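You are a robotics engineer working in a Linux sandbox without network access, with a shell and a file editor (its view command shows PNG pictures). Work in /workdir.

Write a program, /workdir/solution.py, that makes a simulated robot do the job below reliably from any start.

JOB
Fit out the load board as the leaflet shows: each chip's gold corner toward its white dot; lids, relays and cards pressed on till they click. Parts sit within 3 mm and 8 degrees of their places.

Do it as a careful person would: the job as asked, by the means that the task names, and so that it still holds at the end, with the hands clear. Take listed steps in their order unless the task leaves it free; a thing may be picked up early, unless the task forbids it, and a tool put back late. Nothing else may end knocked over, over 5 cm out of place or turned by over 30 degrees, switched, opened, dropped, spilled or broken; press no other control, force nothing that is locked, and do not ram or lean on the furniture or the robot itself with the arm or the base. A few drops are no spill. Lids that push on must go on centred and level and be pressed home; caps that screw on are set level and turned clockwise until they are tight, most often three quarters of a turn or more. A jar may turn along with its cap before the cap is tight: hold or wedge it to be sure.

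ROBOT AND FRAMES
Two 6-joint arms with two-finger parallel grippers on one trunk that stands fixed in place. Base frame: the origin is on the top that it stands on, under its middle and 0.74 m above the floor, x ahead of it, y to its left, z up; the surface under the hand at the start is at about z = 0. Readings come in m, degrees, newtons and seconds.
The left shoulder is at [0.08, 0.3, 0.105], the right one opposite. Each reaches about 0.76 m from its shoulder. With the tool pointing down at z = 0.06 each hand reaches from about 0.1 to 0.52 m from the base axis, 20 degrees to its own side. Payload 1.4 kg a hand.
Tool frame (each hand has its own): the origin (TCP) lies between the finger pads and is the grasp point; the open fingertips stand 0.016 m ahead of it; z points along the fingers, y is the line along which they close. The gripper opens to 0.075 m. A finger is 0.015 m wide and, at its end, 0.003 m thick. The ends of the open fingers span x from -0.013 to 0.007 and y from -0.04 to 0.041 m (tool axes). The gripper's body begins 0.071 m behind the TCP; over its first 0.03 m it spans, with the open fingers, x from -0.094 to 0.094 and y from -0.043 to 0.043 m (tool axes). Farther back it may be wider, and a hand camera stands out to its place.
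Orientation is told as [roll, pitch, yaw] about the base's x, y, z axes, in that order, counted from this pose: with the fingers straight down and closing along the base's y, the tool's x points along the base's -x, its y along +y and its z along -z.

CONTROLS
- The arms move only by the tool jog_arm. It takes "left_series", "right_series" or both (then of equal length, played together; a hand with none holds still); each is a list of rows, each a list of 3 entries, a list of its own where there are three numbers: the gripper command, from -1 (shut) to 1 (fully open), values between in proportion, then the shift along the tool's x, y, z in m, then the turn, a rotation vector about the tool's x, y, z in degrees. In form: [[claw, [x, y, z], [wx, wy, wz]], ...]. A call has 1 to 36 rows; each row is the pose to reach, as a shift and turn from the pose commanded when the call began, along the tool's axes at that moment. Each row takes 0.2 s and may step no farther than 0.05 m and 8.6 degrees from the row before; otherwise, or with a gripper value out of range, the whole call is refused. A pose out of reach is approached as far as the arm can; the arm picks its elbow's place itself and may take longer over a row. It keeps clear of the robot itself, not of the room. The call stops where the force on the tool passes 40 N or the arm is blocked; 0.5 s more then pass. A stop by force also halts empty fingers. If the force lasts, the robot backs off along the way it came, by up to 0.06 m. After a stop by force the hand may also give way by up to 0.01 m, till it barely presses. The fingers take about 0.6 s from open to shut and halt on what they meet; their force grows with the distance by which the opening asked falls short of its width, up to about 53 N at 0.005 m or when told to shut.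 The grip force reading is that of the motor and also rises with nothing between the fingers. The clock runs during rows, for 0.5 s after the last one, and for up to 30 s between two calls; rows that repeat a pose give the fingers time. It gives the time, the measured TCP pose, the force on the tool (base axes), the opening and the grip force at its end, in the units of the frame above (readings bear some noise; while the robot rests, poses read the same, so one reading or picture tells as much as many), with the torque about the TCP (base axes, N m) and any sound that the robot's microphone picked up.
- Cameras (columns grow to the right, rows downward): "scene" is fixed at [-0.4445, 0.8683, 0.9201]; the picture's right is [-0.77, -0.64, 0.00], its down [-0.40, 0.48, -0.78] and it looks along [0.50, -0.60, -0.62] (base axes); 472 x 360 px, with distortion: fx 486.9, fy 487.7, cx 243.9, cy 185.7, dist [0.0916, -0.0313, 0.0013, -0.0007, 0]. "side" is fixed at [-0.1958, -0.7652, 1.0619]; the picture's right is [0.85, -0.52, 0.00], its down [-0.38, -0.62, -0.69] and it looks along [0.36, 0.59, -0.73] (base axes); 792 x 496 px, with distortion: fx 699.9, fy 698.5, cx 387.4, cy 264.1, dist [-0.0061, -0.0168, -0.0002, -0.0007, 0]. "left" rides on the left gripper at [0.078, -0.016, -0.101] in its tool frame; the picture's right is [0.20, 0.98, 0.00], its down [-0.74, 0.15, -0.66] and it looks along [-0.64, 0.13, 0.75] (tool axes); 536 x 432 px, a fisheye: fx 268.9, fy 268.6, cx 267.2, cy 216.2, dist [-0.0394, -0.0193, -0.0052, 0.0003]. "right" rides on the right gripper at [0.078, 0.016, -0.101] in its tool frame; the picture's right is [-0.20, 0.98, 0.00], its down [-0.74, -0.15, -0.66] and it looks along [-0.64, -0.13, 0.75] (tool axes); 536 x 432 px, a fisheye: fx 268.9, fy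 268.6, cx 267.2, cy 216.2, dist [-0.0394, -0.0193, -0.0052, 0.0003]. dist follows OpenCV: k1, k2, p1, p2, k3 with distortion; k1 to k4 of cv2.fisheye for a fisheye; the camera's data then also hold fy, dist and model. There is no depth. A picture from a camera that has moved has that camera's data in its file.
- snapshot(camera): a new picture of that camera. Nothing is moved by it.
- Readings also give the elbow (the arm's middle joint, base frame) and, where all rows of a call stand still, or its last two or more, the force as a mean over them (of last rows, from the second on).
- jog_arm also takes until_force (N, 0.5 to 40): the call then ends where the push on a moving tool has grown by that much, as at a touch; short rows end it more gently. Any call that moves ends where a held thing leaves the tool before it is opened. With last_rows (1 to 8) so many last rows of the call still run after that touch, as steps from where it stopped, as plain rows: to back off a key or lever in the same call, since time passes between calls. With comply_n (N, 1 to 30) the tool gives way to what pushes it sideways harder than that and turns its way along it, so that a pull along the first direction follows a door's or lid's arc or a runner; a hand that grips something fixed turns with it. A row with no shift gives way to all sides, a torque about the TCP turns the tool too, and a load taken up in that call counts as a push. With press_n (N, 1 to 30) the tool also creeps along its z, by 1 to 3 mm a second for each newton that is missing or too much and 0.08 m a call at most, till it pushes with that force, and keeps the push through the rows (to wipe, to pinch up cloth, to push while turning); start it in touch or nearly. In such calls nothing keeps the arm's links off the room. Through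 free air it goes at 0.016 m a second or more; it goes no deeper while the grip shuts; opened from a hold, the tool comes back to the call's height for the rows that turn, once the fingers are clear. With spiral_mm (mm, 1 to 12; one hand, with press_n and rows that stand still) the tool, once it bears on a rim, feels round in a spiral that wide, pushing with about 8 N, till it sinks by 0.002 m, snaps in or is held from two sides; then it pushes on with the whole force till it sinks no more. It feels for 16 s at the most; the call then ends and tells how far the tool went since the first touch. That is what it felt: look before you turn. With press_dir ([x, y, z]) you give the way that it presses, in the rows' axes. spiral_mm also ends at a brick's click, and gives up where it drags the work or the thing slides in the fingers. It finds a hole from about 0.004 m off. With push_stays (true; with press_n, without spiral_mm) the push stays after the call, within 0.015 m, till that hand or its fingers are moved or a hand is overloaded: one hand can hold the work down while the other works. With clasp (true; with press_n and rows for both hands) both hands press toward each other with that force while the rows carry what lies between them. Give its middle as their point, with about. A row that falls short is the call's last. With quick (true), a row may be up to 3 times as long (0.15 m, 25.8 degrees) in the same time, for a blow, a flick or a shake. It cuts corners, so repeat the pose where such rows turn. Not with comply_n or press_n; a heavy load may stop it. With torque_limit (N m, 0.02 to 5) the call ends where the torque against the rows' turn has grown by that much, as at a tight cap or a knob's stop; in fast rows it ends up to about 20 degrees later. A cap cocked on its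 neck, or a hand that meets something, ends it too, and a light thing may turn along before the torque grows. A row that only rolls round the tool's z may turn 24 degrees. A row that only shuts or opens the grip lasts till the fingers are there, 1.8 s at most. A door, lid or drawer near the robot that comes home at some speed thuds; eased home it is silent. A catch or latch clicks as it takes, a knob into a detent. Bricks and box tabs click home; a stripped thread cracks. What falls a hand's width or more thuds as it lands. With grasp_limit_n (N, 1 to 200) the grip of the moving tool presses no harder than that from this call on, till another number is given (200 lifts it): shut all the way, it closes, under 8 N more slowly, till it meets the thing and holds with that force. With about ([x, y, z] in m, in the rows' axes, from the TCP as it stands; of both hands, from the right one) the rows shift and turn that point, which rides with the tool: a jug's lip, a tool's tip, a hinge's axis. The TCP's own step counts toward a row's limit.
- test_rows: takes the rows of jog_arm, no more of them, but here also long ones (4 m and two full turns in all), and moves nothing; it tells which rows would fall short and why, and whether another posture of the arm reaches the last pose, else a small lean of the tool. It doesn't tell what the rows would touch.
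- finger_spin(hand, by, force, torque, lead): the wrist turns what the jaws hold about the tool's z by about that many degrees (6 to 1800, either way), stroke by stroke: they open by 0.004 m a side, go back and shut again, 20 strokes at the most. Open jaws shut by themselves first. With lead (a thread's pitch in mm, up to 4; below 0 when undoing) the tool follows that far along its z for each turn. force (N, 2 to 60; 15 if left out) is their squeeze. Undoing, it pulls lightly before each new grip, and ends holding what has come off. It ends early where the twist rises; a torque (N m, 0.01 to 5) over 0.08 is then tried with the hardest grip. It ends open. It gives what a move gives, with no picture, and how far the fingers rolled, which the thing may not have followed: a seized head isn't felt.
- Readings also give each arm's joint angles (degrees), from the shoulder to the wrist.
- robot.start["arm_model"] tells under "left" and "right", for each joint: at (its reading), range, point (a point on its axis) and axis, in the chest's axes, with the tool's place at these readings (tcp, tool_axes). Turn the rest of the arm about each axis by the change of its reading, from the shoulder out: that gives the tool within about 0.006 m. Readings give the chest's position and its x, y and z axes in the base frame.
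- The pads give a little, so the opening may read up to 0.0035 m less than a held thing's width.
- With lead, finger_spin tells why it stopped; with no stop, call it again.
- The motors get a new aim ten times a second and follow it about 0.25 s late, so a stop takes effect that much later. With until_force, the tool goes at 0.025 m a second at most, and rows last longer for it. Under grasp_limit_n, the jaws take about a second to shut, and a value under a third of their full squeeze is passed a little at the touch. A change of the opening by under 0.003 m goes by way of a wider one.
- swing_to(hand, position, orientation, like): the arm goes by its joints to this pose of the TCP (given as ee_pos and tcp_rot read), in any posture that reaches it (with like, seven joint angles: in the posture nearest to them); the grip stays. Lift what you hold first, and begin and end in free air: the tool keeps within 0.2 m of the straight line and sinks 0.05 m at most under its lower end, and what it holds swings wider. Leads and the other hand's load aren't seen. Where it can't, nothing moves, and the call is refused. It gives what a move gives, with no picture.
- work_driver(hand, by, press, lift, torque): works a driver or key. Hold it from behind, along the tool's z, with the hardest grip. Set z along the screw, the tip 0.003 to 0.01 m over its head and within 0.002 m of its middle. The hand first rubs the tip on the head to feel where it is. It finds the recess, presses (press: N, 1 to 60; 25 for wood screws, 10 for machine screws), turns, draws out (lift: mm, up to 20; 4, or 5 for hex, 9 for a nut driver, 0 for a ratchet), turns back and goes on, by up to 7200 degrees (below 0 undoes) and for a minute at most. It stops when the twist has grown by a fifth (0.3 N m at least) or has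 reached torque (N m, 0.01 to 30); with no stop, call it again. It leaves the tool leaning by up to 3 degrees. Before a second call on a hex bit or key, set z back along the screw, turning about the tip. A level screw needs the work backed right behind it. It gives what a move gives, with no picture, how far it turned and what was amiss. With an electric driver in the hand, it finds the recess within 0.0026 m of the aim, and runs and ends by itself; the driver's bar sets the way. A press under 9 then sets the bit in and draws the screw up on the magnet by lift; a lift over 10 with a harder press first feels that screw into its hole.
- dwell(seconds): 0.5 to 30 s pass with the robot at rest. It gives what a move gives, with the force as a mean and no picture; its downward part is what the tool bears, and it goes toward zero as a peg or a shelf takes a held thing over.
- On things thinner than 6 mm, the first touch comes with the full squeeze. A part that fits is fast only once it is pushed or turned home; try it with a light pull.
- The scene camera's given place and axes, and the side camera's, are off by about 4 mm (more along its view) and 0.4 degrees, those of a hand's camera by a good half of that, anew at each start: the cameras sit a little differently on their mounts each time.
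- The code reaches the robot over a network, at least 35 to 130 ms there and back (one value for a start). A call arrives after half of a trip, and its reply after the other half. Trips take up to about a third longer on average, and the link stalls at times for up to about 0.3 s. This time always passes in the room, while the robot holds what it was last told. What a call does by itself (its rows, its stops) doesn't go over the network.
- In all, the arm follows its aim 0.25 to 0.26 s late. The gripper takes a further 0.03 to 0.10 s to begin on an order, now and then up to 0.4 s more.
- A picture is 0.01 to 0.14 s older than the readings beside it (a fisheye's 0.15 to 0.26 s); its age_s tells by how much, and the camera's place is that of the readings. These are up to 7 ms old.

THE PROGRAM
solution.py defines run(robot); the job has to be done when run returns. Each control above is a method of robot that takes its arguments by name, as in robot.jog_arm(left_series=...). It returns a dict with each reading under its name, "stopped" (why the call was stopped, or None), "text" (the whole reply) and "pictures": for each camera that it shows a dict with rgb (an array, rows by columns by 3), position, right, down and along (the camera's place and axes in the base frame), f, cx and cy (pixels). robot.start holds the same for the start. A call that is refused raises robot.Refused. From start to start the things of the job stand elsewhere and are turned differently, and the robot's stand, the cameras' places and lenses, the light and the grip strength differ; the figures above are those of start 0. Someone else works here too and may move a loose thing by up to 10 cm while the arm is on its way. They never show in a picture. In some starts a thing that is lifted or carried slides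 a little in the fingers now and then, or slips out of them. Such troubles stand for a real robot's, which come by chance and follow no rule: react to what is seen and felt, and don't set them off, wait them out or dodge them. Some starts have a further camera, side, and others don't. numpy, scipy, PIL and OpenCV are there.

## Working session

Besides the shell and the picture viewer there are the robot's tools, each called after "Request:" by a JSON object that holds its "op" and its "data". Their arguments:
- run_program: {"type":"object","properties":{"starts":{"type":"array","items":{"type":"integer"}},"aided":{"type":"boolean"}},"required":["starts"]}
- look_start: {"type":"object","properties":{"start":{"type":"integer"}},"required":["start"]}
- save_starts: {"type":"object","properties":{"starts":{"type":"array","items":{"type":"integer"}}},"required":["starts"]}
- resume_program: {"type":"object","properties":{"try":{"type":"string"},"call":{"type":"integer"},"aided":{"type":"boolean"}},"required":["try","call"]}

Start 0 reads:
time: 0.0
left_ee_pos: [0.3977, 0.2956, 0.1164]
left_tcp_rot: [-0.3, 0.7, 0.1]
left_wrist_force: [-1.0, -1.0, -0.3]
left_moment: [0.02, -0.02, -0.02]
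left_width: 0.0748
left_grip_force: 0.1
left_joint angles: [0.5, 25.3, 0.0, 75.6, 79.9, 89.7, 0.6]
left_elbow: [0.1896, 0.3009, 0.3446]
right_ee_pos: [0.3969, -0.2962, 0.1205]
right_tcp_rot: [0.3, 1.7, 0.0]
right_wrist_force: [-0.2, 0.7, -0.2]
right_moment: [-0.01, 0.02, 0.03]
right_width: 0.075
right_grip_force: 0.0
right_joint angles: [0.5, 26.2, 0.0, 73.6, 81.9, 89.7, 0.5]
right_elbow: [0.1968, -0.302, 0.3398]
chest position: [-0.0, -0.0001, 0.1052]
chest axes: [[1.0, 0.0, 0.0], [0.0, 1.0, 0.0], [0.0, 0.0, 1.0]]
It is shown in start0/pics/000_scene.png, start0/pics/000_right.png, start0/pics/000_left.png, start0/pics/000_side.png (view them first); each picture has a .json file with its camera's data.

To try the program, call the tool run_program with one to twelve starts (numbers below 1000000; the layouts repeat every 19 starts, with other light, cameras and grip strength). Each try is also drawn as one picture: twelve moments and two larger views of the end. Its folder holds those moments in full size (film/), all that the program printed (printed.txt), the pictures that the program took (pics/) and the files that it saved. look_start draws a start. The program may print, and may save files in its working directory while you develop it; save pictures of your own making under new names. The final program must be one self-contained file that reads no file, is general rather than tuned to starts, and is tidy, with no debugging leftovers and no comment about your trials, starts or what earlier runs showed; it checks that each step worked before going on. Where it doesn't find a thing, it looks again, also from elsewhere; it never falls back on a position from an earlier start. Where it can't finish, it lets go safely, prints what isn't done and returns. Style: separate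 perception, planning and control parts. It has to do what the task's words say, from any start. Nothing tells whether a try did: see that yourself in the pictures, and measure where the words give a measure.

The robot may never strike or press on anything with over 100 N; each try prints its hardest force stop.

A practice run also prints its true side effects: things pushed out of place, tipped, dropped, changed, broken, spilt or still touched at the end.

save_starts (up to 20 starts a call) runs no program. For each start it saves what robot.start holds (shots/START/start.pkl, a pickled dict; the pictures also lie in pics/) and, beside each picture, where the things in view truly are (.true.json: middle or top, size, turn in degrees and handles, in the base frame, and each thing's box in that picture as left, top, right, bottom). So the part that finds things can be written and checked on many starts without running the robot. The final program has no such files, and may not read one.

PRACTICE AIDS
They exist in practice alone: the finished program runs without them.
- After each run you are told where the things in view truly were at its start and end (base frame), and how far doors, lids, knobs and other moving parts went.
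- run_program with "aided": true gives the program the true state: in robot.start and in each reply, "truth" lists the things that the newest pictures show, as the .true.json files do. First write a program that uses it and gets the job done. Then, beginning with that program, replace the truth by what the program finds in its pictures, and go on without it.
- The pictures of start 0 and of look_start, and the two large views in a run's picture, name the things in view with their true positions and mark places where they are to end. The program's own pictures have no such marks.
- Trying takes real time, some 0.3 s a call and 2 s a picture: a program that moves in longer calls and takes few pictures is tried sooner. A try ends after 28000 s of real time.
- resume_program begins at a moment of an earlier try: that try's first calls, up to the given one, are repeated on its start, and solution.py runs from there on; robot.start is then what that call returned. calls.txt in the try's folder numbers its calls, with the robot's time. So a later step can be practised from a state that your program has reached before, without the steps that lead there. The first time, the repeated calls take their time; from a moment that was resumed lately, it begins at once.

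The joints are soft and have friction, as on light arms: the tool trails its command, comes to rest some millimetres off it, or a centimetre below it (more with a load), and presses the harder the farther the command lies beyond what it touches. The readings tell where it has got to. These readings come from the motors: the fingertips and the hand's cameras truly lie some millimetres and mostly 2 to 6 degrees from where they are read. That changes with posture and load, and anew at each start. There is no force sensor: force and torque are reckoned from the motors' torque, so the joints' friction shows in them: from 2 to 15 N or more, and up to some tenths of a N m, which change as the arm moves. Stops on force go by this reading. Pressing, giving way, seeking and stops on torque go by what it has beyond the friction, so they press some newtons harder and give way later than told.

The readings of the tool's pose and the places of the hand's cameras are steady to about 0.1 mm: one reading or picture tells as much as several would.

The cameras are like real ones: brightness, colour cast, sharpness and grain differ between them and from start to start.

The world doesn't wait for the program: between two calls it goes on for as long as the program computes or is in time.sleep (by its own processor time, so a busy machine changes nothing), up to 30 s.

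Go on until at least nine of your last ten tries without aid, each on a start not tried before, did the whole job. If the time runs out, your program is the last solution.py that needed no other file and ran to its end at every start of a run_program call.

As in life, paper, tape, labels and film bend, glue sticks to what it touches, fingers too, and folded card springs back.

```bash
cd /workdir; ls -laR . | head -50; cat start0/pics/*.json; nproc; free -g; python3 -c "import cv2, numpy, scipy; print(cv2.__version__, numpy.__version__, scipy.__version__)"; pip list 2>/dev/null
```

```text
.:
total 16
drwxr-xr-x  4 agent agent 4096 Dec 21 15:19 .
drwxr-xr-x 22 root  root  4096 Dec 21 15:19 ..
drwxr-xr-x  2 agent agent 4096 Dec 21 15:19 pics
drwxr-xr-x  3 agent agent 4096 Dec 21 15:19 start0

./pics:
total 8
drwxr-xr-x 2 agent agent 4096 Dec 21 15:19 .
drwxr-xr-x 4 agent agent 4096 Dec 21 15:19 ..

./start0:
total 12
drwxr-xr-x 3 agent agent 4096 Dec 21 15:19 .
drwxr-xr-x 4 agent agent 4096 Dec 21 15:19 ..
drwxr-xr-x 2 agent agent 4096 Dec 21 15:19 pics

./start0/pics:
total 1368
drwxr-xr-x 2 agent agent   4096 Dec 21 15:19 .
drwxr-xr-x 3 agent agent   4096 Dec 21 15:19 ..
-rw-r--r-- 1 agent agent    276 Jan  1  1970 000_left.json
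-rw-r--r-- 1 agent agent 299213 Jan  1  1970 000_left.png
-rw-r--r-- 1 agent agent    274 Jan  1  1970 000_right.json
-rw-r--r-- 1 agent agent 286311 Jan  1  1970 000_right.png
-rw-r--r-- 1 agent agent    276 Jan  1  1970 000_scene.json
-rw-r--r-- 1 agent agent 252748 Jan  1  1970 000_scene.png
-rw-r--r-- 1 agent agent    281 Jan  1  1970 000_side.json
-rw-r--r-- 1 agent agent 530049 Jan  1  1970 000_side.png
{"position": [0.3217, 0.2802, 0.2185], "right": [-0.205, 0.9788, -0.0004], "down": [0.7466, 0.1566, 0.6466], "along": [0.6329, 0.1323, -0.7629], "f": 268.9, "cx": 267.2, "cy": 216.2, "fy": 268.6, "dist": [-0.0394, -0.0193, -0.0052, 0.0003], "model": "fisheye", "age_s": 0.234}{"position": [0.3216, -0.2807, 0.2238], "right": [0.2031, 0.9791, 0.0013], "down": [0.7579, -0.158, 0.633], "along": [0.62, -0.1276, -0.7742], "f": 268.9, "cx": 267.2, "cy": 216.2, "fy": 268.6, "dist": [-0.0394, -0.0193, -0.0052, 0.0003], "model": "fisheye", "age_s": 0.241}{"position": [-0.4445, 0.8683, 0.9201], "right": [-0.7684, -0.64, 0.0], "down": [-0.3993, 0.4795, -0.7814], "along": [0.5001, -0.6004, -0.624], "f": 486.9, "cx": 243.9, "cy": 185.7, "fy": 487.7, "dist": [0.0916, -0.0313, 0.0013, -0.0007, 0], "model": "radial", "age_s": 0.044}{"position": [-0.1958, -0.7652, 1.0619], "right": [0.8546, -0.5193, 0.0], "down": [-0.3775, -0.6212, -0.6868], "along": [0.3567, 0.5869, -0.7269], "f": 699.9, "cx": 387.4, "cy": 264.1, "fy": 698.5, "dist": [-0.0061, -0.0168, -0.0002, -0.0007, 0], "model": "radial", "age_s": 0.016}2
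               total        used        free      shared  buff/cache   available
Mem:               3           0           3           0           0           3
Swap:              0           0           0
4.12.0 2.3.5 1.16.1
```

View /workdir/start0/pics/000_scene.png

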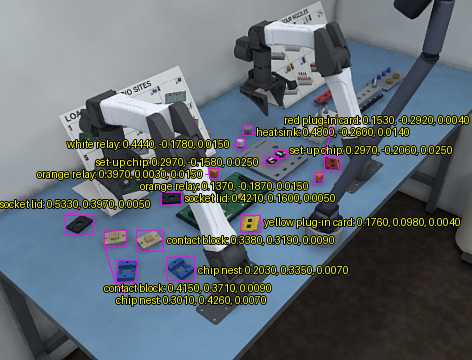

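View /workdir/start0/pics/000_side.png

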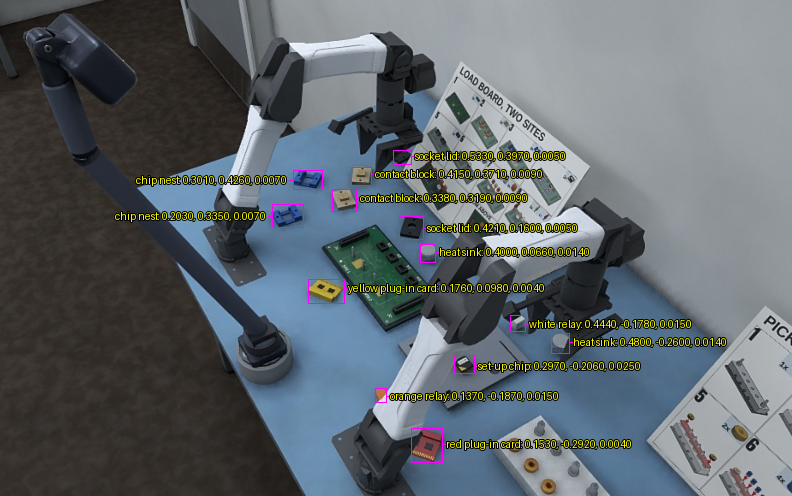

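View /workdir/start0/pics/000_left.png

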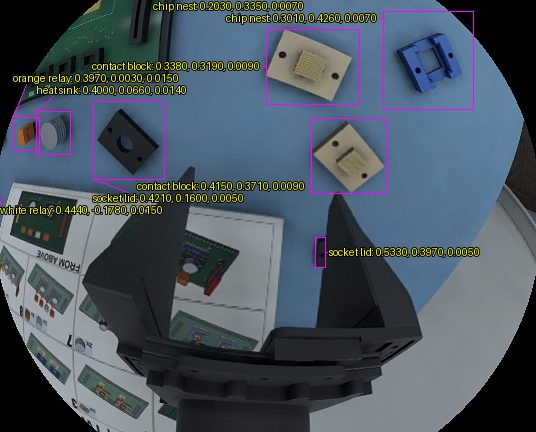

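View /workdir/start0/pics/000_right.png

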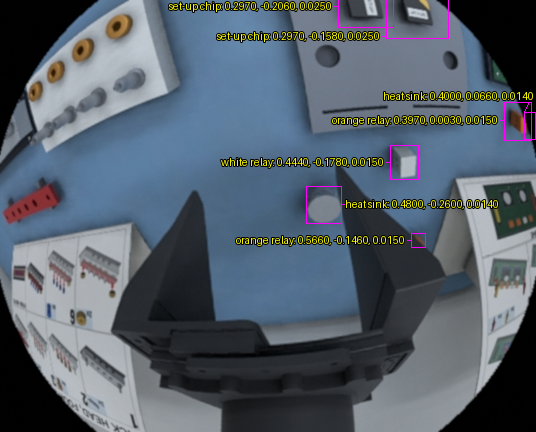

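Request:
{"op": "save_starts", "data": {"starts": [0,1,2,3,4,5,6,7,8,9,10,11,12,13,14,15,16,17,18]}}

```text
shots/0: start.pkl, pics/000_scene.true.json, pics/000_right.true.json, pics/000_left.true.json, pics/000_side.true.json
shots/1: start.pkl, pics/000_scene.true.json, pics/000_right.true.json, pics/000_left.true.json, pics/000_side.true.json
shots/2: start.pkl, pics/000_scene.true.json, pics/000_right.true.json, pics/000_left.true.json, pics/000_side.true.json
shots/3: start.pkl, pics/000_scene.true.json, pics/000_right.true.json, pics/000_left.true.json, pics/000_side.true.json
shots/4: start.pkl, pics/000_scene.true.json, pics/000_right.true.json, pics/000_left.true.json, pics/000_side.true.json
shots/5: start.pkl, pics/000_scene.true.json, pics/000_right.true.json, pics/000_left.true.json, pics/000_side.true.json
shots/6: start.pkl, pics/000_scene.true.json, pics/000_right.true.json, pics/000_left.true.json, pics/000_side.true.json
shots/7: start.pkl, pics/000_scene.true.json, pics/000_right.true.json, pics/000_left.true.json, pics/000_side.true.json
shots/8: start.pkl, pics/000_scene.true.json, pics/000_right.true.json, pics/000_left.true.json, pics/000_side.true.json
shots/9: start.pkl, pics/000_scene.true.json, pics/000_right.true.json, pics/000_left.true.json, pics/000_side.true.json
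shots/10: start.pkl, pics/000_scene.true.json, pics/000_right.true.json, pics/000_left.true.json, pics/000_side.true.json
shots/11: start.pkl, pics/000_scene.true.json, pics/000_right.true.json, pics/000_left.true.json, pics/000_side.true.json
shots/12: start.pkl, pics/000_scene.true.json, pics/000_right.true.json, pics/000_left.true.json, pics/000_side.true.json
shots/13: start.pkl, pics/000_scene.true.json, pics/000_right.true.json, pics/000_left.true.json, pics/000_side.true.json
shots/14: start.pkl, pics/000_scene.true.json, pics/000_right.true.json, pics/000_left.true.json, pics/000_side.true.json
shots/15: start.pkl, pics/000_scene.true.json, pics/000_right.true.json, pics/000_left.true.json, pics/000_side.true.json
shots/16: start.pkl, pics/000_scene.true.json, pics/000_right.true.json, pics/000_left.true.json, pics/000_side.true.json
shots/17: start.pkl, pics/000_scene.true.json, pics/000_right.true.json, pics/000_left.true.json, pics/000_side.true.json
shots/18: start.pkl, pics/000_scene.true.json, pics/000_right.true.json, pics/000_left.true.json, pics/000_side.true.json
```

Request:
{"op": "look_start", "data": {"start": 1}}

```text
time: 0.0
left_ee_pos: [0.396, 0.2966, 0.1153]
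left_tcp_rot: [-0.2, 1.1, 0.1]
left_wrist_force: [0.5, 0.0, 0.4]
left_moment: [-0.01, 0.01, -0.02]
left_width: 0.0753
left_grip_force: 0.0
left_joint angles: [0.4, 25.3, 0.0, 75.9, 79.9, 89.7, 0.5]
left_elbow: [0.193, 0.2984, 0.3446]
right_ee_pos: [0.3973, -0.2966, 0.121]
right_tcp_rot: [0.1, 1.6, 0.0]
right_wrist_force: [-0.3, -0.9, -0.2]
right_moment: [0.02, 0.01, 0.0]
right_width: 0.075
right_grip_force: 0.0
right_joint angles: [0.4, 26.1, 0.0, 73.6, 81.9, 89.8, 0.5]
right_elbow: [0.1951, -0.2975, 0.3429]
chest position: [0.0, 0.0, 0.105]
chest axes: [[1.0, 0.0, 0.0], [0.0, 1.0, 0.0], [0.0, 0.0, 1.0]]
pictures: runs/002_start1/pics/000_scene.png, runs/002_start1/pics/000_right.png, runs/002_start1/pics/000_left.png, runs/002_start1/pics/000_side.png
```

```bash
cd /workdir; cat shots/0/pics/000_scene.true.json; echo; cat shots/0/pics/000_side.true.json | head -c 1500; echo; python3 -c "
import pickle
d=pickle.load(open('shots/0/start.pkl','rb'))
for k,v in d.items():
    if k=='pictures':
        for c,p in v.items(): print(c,{a:(b if a!='rgb' else b.shape) for a,b in p.items()})
    else: print(k,repr(v))
"; ls -R runs
```

```text
{"time_s": 0.0, "things": [{"name": "contact block", "centre": [0.338, 0.319, 0.009], "size": [0.056, 0.042, 0.017], "yaw": 77.0, "tilt": 0, "foot_top_z": [0.0, 0.017], "box": [136, 230, 163, 251]}, {"name": "chip nest", "centre": [0.203, 0.335, 0.007], "size": [0.056, 0.042, 0.013], "yaw": 176.0, "tilt": 0, "foot_top_z": [0.0, 0.013], "box": [167, 257, 194, 280]}, {"name": "set-up chip", "centre": [0.297, -0.158, 0.025], "size": [0.027, 0.027, 0.005], "yaw": -90.0, "tilt": 0, "foot_top_z": [0.022, 0.027], "box": [265, 156, 278, 164]}, {"name": "heat sink", "centre": [0.4, 0.066, 0.014], "size": [0.032, 0.032, 0.028], "yaw": -156.0, "tilt":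 0, "foot_top_z": [0.0, 0.028]}, {"name": "contact block", "centre": [0.415, 0.371, 0.009], "size": [0.056, 0.042, 0.017], "yaw": -126.0, "tilt": 0, "foot_top_z": [0.0, 0.017], "box": [104, 230, 126, 246]}, {"name": "chip nest", "centre": [0.301, 0.426, 0.007], "size": [0.056, 0.042, 0.013], "yaw": -47.0, "tilt": 0, "foot_top_z": [0.0, 0.013], "box": [116, 260, 137, 282]}, {"name": "set-up chip", "centre": [0.297, -0.206, 0.025], "size": [0.027, 0.027, 0.005], "yaw": 0.0, "tilt": 0, "foot_top_z": [0.022, 0.027], "box": [274, 150, 286, 158]}, {"name": "heat sink", "centre": [0.48, -0.26, 0.014], "size": [0.032, 0.032, 0.028], "yaw": 57.0, "tilt": 0, "foot_top_z": [0.0, 0.028], "box": [243, 125, 252, 135]}, {"name": "socket lid", "centre": [0.533, 0.397, 0.005], "size": [0.056, 0.042, 0.009], "yaw": 100.0, "tilt": 0, "foot_top_z": [0.0, 0.009], "box": [65, 215, 93, 234]}, {"name": "socket lid", "centre": [0.421, 0.16, 0.005], "size": [0.056, 0.042, 0.009], "yaw": 45.0, "tilt": 0, "foot_top_z": [0.0, 0.009], "box": [161, 192, 181, 205]}, {"name": "orange relay", "centre": [0.397, 0.003, 0.015], "size": [0.021, 0.016, 0.03], "yaw": 2.0, "tilt": 0, "foot_top_z": [0.0, 0.03], "box": [209, 168, 218, 178]}, {"name": "white relay", "centre": [0.444, -0.178, 0.015], "size": [0.021, 0.016, 0.03], "yaw": 2.0, "tilt": 0, "foot_top_z": [0.0, 0.03], "box": [236, 138, 244, 149]}, {"name": "orange relay", "centre": [0.137, -0.187, 0.015], "size": [0.021, 0.016, 0.03], "yaw": -104.0, "tilt": 0, "foot_top_z": [0.0, 0.03], "box": [315, 172, 323, 183]}, {"name": "orange relay", "centre": [0.566, -0.146, 0.015], "size": [0.021, 0.016, 0.03], "yaw": -38.0, "tilt": 0, "foot_top_z": [0.0, 0.03]}, {"name": "red plug-in card", "centre": [0.153, -0.292, 0.004], "size": [0.012, 0.056, 0.047], "yaw":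 37.0, "tilt": 82, "foot_top_z": [-0.005, 0.013], "box": [324, 156, 340, 170]}, {"name": "yellow plug-in card", "centre": [0.176, 0.098, 0.004], "size": [0.012, 0.056, 0.047], "yaw": -149.0, "tilt": 82, "foot_top_z": [-0.005, 0.013], "box": [240, 215, 260, 232]}]}
{"time_s": 0.0, "things": [{"name": "contact block", "centre": [0.338, 0.319, 0.009], "size": [0.056, 0.042, 0.017], "yaw": 77.0, "tilt": 0, "foot_top_z": [0.0, 0.017], "box": [332, 189, 356, 211]}, {"name": "chip nest", "centre": [0.203, 0.335, 0.007], "size": [0.056, 0.042, 0.013], "yaw": 176.0, "tilt": 0, "foot_top_z": [0.0, 0.013], "box": [272, 204, 303, 227]}, {"name": "set-up chip", "centre": [0.297, -0.158, 0.025], "size": [0.027, 0.027, 0.005], "yaw": -90.0, "tilt": 0, "foot_top_z": [0.022, 0.027]}, {"name": "heat sink", "centre": [0.4, 0.066, 0.014], "size": [0.032, 0.032, 0.028], "yaw": -156.0, "tilt": 0, "foot_top_z": [0.0, 0.028], "box": [420, 244, 435, 262]}, {"name": "contact block", "centre": [0.415, 0.371, 0.009], "size": [0.056, 0.042, 0.017], "yaw": -126.0, "tilt": 0, "foot_top_z": [0.0, 0.017], "box": [351, 167, 371, 185]}, {"name": "chip nest", "centre": [0.301, 0.426, 0.007], "size": [0.056, 0.042, 0.013], "yaw": -47.0, "tilt": 0, "foot_top_z": [0.0, 0.013], "box": [293, 170, 322, 189]}, {"name": "set-up chip", "centre": [0.297, -0.206, 0.025], "size": [0.027, 0.027, 0.005], "yaw": 0.0, "tilt": 0, "foot_top_z": [0.022, 0.027], "box": [454, 355, 474, 373]}, {"name": "heat sink", "centre": [0.48, -0.26, 0.014], "size": [0.032, 0.032, 0.028], "yaw": 57.0, "tilt": 0, "foot_top_z": [0.0, 0.028], "box": [551, 333, 569, 353]}, {"name": "socket lid", "centre": [0.533, 0.397, 0.005], "size": [0.056, 0.042, 0.009], "yaw": 100.0, "tilt": 0, "foot_top_z": [0.0, 0.009
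stopped None
text 'time: 0.0\nleft_ee_pos: [0.3977, 0.2956, 0.1164]\nleft_tcp_rot: [-0.3, 0.7, 0.1]\nleft_wrist_force: [-1.0, -1.0, -0.3]\nleft_moment: [0.02, -0.02, -0.02]\nleft_width: 0.0748\nleft_grip_force: 0.1\nleft_joint angles: [0.5, 25.3, 0.0, 75.6, 79.9, 89.7, 0.6]\nleft_elbow: [0.1896, 0.3009, 0.3446]\nright_ee_pos: [0.3969, -0.2962, 0.1205]\nright_tcp_rot: [0.3, 1.7, 0.0]\nright_wrist_force: [-0.2, 0.7, -0.2]\nright_moment: [-0.01, 0.02, 0.03]\nright_width: 0.075\nright_grip_force: 0.0\nright_joint angles: [0.5, 26.2, 0.0, 73.6, 81.9, 89.7, 0.5]\nright_elbow: [0.1968, -0.302, 0.3398]\nchest position: [-0.0, -0.0001, 0.1052]\nchest axes: [[1.0, 0.0, 0.0], [0.0, 1.0, 0.0], [0.0, 0.0, 1.0]]'
time 0.0
left_ee_pos [0.3977, 0.2956, 0.1164]
left_tcp_rot [-0.3, 0.7, 0.1]
left_wrist_force [-1.0, -1.0, -0.3]
left_moment [0.02, -0.02, -0.02]
left_width 0.0748
left_grip_force 0.1
left_joint angles [0.5, 25.3, 0.0, 75.6, 79.9, 89.7, 0.6]
left_elbow [0.1896, 0.3009, 0.3446]
right_ee_pos [0.3969, -0.2962, 0.1205]
right_tcp_rot [0.3, 1.7, 0.0]
right_wrist_force [-0.2, 0.7, -0.2]
right_moment [-0.01, 0.02, 0.03]
right_width 0.075
right_grip_force 0.0
right_joint angles [0.5, 26.2, 0.0, 73.6, 81.9, 89.7, 0.5]
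right_elbow [0.1968, -0.302, 0.3398]
chest position [-0.0, -0.0001, 0.1052]
chest axes [[1.0, 0.0, 0.0], [0.0, 1.0, 0.0], [0.0, 0.0, 1.0]]
scene {'position': array([-0.4445,  0.8683,  0.9201]), 'right': array([-0.7684, -0.64  ,  0.    ]), 'down': array([-0.3993,  0.4795, -0.7814]), 'along': array([ 0.5001, -0.6004, -0.624 ]), 'f': 486.9, 'cx': 243.9, 'cy': 185.7, 'fy': 487.7, 'dist': array([ 0.0916, -0.0313,  0.0013, -0.0007,  0.    ]), 'model': 'radial', 'age_s': 0.044, 'rgb': (360, 472, 3)}
right {'position': array([ 0.3216, -0.2807,  0.2238]), 'right': array([0.2031, 0.9791, 0.0013]), 'down': array([ 0.7579, -0.158 ,  0.633 ]), 'along': array([ 0.62  , -0.1276, -0.7742]), 'f': 268.9, 'cx': 267.2, 'cy': 216.2, 'fy': 268.6, 'dist': array([-0.0394, -0.0193, -0.0052,  0.0003]), 'model': 'fisheye', 'age_s': 0.241, 'rgb': (432, 536, 3)}
left {'position': array([0.3217, 0.2802, 0.2185]), 'right': array([-2.050e-01,  9.788e-01, -4.000e-04]), 'down': array([0.7466, 0.1566, 0.6466]), 'along': array([ 0.6329,  0.1323, -0.7629]), 'f': 268.9, 'cx': 267.2, 'cy': 216.2, 'fy': 268.6, 'dist': array([-0.0394, -0.0193, -0.0052,  0.0003]), 'model': 'fisheye', 'age_s': 0.234, 'rgb': (432, 536, 3)}
side {'position': array([-0.1958, -0.7652,  1.0619]), 'right': array([ 0.8546, -0.5193,  0.    ]), 'down': array([-0.3775, -0.6212, -0.6868]), 'along': array([ 0.3567,  0.5869, -0.7269]), 'f': 699.9, 'cx': 387.4, 'cy': 264.1, 'fy': 698.5, 'dist': array([-0.0061, -0.0168, -0.0002, -0.0007,  0.    ]), 'model': 'radial', 'age_s': 0.016, 'rgb': (496, 792, 3)}
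arm_model {'left': {'at': [0.49, 25.31, 0.0, 75.57, 79.86, 89.68, 0.6], 'range': [[-148.0, 173.0], [-88.0, 118.0], [0.0, 0.0], [2.0, 175.0], [-88.0, 88.0], [2.0, 178.0], [-118.0, 118.0]], 'point': [[0.06, 0.3, -0.0409], [0.08, 0.2998, 0.0], [0.08, 0.2998, 0.0], [0.1929, 0.2988, 0.2387], [0.4448, 0.2967, 0.2514], [0.4833, 0.2964, 0.1769], [0.4434, 0.2965, 0.1421]], 'axis': [[0.0, 0.0, -1.0], [0.0086, 1.0, 0.0], [0.0, 0.0, 0.0], [0.0086, 1.0, 0.0], [0.0086, 1.0, 0.0], [0.9999, -0.0086, -0.0129], [0.013, 0.0054, 0.9999]], 'slides': [False, False, False, False, False, False, False], 'tcp': [0.3977, 0.2957, 0.0116], 'tool_axes': [[-0.9999, -0.0019, 0.013], [-0.002, 1.0, -0.0054], [-0.013, -0.0054, -0.9999]]}, 'right': {'at': [0.45, 26.2, 0.0, 73.6, 81.91, 89.69, 0.46], 'range': [[-148.0, 173.0], [-88.0, 118.0], [0.0, 0.0], [2.0, 175.0], [-88.0, 88.0], [2.0, 178.0], [-118.0, 118.0]], 'point': [[0.06, -0.3, -0.0409], [0.08, -0.2998, 0.0], [0.08, -0.2998, 0.0], [0.1965, -0.2989, 0.2369], [0.4482, -0.2969, 0.2544], [0.4854, -0.2967, 0.1792], [0.4449, -0.2968, 0.1451]], 'axis': [[0.0, 0.0, 1.0], [-0.0079, 1.0, 0.0], [0.0, 0.0, 0.0], [-0.0079, 1.0, 0.0], [-0.0079, 1.0, 0.0], [-0.9995, -0.0079, 0.0298], [-0.0299, 0.0052, -0.9995]], 'slides': [False, False, False, False, False, False, False], 'tcp': [0.397, -0.2961, 0.0155], 'tool_axes': [[-0.9996, 0.0002, 0.0299], [0.0003, 1.0, 0.0052], [-0.0299, 0.0052, -0.9995]]}}
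runs:
002_start1

runs/002_start1:
pics

runs/002_start1/pics:
000_left.json
000_left.png
000_right.json
000_right.png
000_scene.json
000_scene.png
000_side.json
000_side.png
```

```bash
cd /workdir; mkdir -p v; python3 -c "
import pickle, cv2, numpy as np
for s in range(19):
    d=pickle.load(open(f'shots/{s}/start.pkl','rb'))
    print(s,{c:(p['rgb'].shape,round(p['f']),np.round(p['position'],2).tolist()) for c,p in d['pictures'].items()})
ims=[]
for s in range(19):
    d=pickle.load(open(f'shots/{s}/start.pkl','rb'))
    ims.append(cv2.resize(d['pictures']['side']['rgb'][:,:,::-1],(792,496)))
ims.append(ims[0]*0)
for k in range(5):
    a=ims[4*k:4*k+4]
    cv2.imwrite(f'v/side{k}.png',np.vstack([np.hstack(a[:2]),np.hstack(a[2:])]))
"
```

```text
0 {'scene': ((360, 472, 3), 487, [-0.44, 0.87, 0.92]), 'right': ((432, 536, 3), 269, [0.32, -0.28, 0.22]), 'left': ((432, 536, 3), 269, [0.32, 0.28, 0.22]), 'side': ((496, 792, 3), 700, [-0.2, -0.77, 1.06])}
1 {'scene': ((360, 472, 3), 487, [-0.48, -0.94, 0.79]), 'right': ((432, 536, 3), 269, [0.32, -0.28, 0.22]), 'left': ((432, 536, 3), 269, [0.32, 0.28, 0.22]), 'side': ((496, 792, 3), 556, [0.34, 0.02, 1.11])}
2 {'scene': ((360, 472, 3), 487, [-0.18, -1.06, 1.1]), 'right': ((432, 536, 3), 269, [0.32, -0.28, 0.22]), 'left': ((432, 536, 3), 269, [0.32, 0.28, 0.22]), 'side': ((496, 792, 3), 593, [0.05, -0.38, 1.15])}
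3 {'scene': ((360, 472, 3), 487, [-0.04, 0.88, 1.29]), 'right': ((432, 536, 3), 269, [0.32, -0.28, 0.23]), 'left': ((432, 536, 3), 269, [0.32, 0.28, 0.21]), 'side': ((496, 792, 3), 559, [-0.01, -0.16, 1.12])}
4 {'scene': ((360, 472, 3), 481, [0.38, 1.37, 1.02]), 'right': ((432, 536, 3), 269, [0.32, -0.28, 0.22]), 'left': ((432, 536, 3), 269, [0.32, 0.28, 0.22]), 'side': ((496, 792, 3), 601, [-0.24, 0.87, 0.9])}
5 {'scene': ((360, 472, 3), 487, [-0.68, -0.49, 0.96]), 'right': ((432, 536, 3), 269, [0.32, -0.28, 0.22]), 'left': ((432, 536, 3), 269, [0.32, 0.28, 0.22]), 'side': ((496, 792, 3), 700, [-0.14, 0.16, 1.49])}
6 {'scene': ((360, 472, 3), 357, [-0.16, -0.35, 0.87]), 'right': ((432, 536, 3), 269, [0.32, -0.28, 0.22]), 'left': ((432, 536, 3), 269, [0.32, 0.28, 0.21]), 'side': ((496, 792, 3), 700, [-0.21, 0.2, 1.39])}
7 {'scene': ((360, 472, 3), 487, [-0.35, -0.55, 1.02]), 'right': ((432, 536, 3), 269, [0.32, -0.28, 0.22]), 'left': ((432, 536, 3), 269, [0.32, 0.28, 0.21]), 'side': ((496, 792, 3), 700, [0.1, -0.05, 1.02])}
8 {'scene': ((360, 472, 3), 487, [-0.5, -0.85, 1.08]), 'right': ((432, 536, 3), 269, [0.32, -0.28, 0.22]), 'left': ((432, 536, 3), 269, [0.32, 0.28, 0.22]), 'side': ((496, 792, 3), 644, [0.25, -0.33, 1.51])}
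9 {'scene': ((360, 472, 3), 487, [-0.39, -0.74, 0.91]), 'right': ((432, 536, 3), 269, [0.32, -0.28, 0.22]), 'left': ((432, 536, 3), 269, [0.32, 0.28, 0.22]), 'side': ((496, 792, 3), 700, [0.02, 0.07, 1.45])}
10 {'scene': ((360, 472, 3), 425, [-0.22, -0.38, 0.85]), 'right': ((432, 536, 3), 269, [0.32, -0.28, 0.23]), 'left': ((432, 536, 3), 269, [0.32, 0.28, 0.22]), 'side': ((496, 792, 3), 597, [-0.01, 0.2, 1.1])}
11 {'scene': ((360, 472, 3), 487, [-0.37, -0.8, 1.02]), 'right': ((432, 536, 3), 269, [0.32, -0.28, 0.23]), 'left': ((432, 536, 3), 269, [0.32, 0.28, 0.22]), 'side': ((496, 792, 3), 599, [-0.06, -0.04, 1.09])}
12 {'scene': ((360, 472, 3), 393, [-0.19, -0.56, 0.72]), 'right': ((432, 536, 3), 269, [0.32, -0.28, 0.23]), 'left': ((432, 536, 3), 269, [0.32, 0.28, 0.23]), 'side': ((496, 792, 3), 612, [-0.16, 0.28, 1.09])}
13 {'scene': ((360, 472, 3), 487, [-0.11, 0.68, 1.22]), 'right': ((432, 536, 3), 269, [0.32, -0.28, 0.23]), 'left': ((432, 536, 3), 269, [0.32, 0.28, 0.23]), 'side': ((496, 792, 3), 700, [-0.15, -0.27, 1.43])}
14 {'scene': ((360, 472, 3), 487, [-0.24, 1.41, 0.91]), 'right': ((432, 536, 3), 269, [0.32, -0.28, 0.22]), 'left': ((432, 536, 3), 269, [0.32, 0.28, 0.22]), 'side': ((496, 792, 3), 568, [0.0, 0.35, 1.22])}
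15 {'scene': ((360, 472, 3), 422, [-0.02, -0.4, 0.92]), 'right': ((432, 536, 3), 269, [0.32, -0.28, 0.22]), 'left': ((432, 536, 3), 269, [0.32, 0.28, 0.22]), 'side': ((496, 792, 3), 700, [0.36, 0.13, 1.47])}
16 {'scene': ((360, 472, 3), 398, [-0.03, 1.11, 0.79]), 'right': ((432, 536, 3), 269, [0.32, -0.28, 0.22]), 'left': ((432, 536, 3), 269, [0.32, 0.28, 0.22]), 'side': ((496, 792, 3), 676, [-0.05, 0.43, 1.57])}
17 {'scene': ((360, 472, 3), 487, [0.01, -0.45, 0.9]), 'right': ((432, 536, 3), 269, [0.32, -0.28, 0.22]), 'left': ((432, 536, 3), 269, [0.32, 0.28, 0.22]), 'side': ((496, 792, 3), 700, [-0.1, 0.54, 1.45])}
18 {'scene': ((360, 472, 3), 487, [-0.28, 0.42, 0.76]), 'right': ((432, 536, 3), 269, [0.32, -0.28, 0.22]), 'left': ((432, 536, 3), 269, [0.32, 0.28, 0.22]), 'side': ((496, 792, 3), 700, [0.45, 0.09, 1.09])}
```

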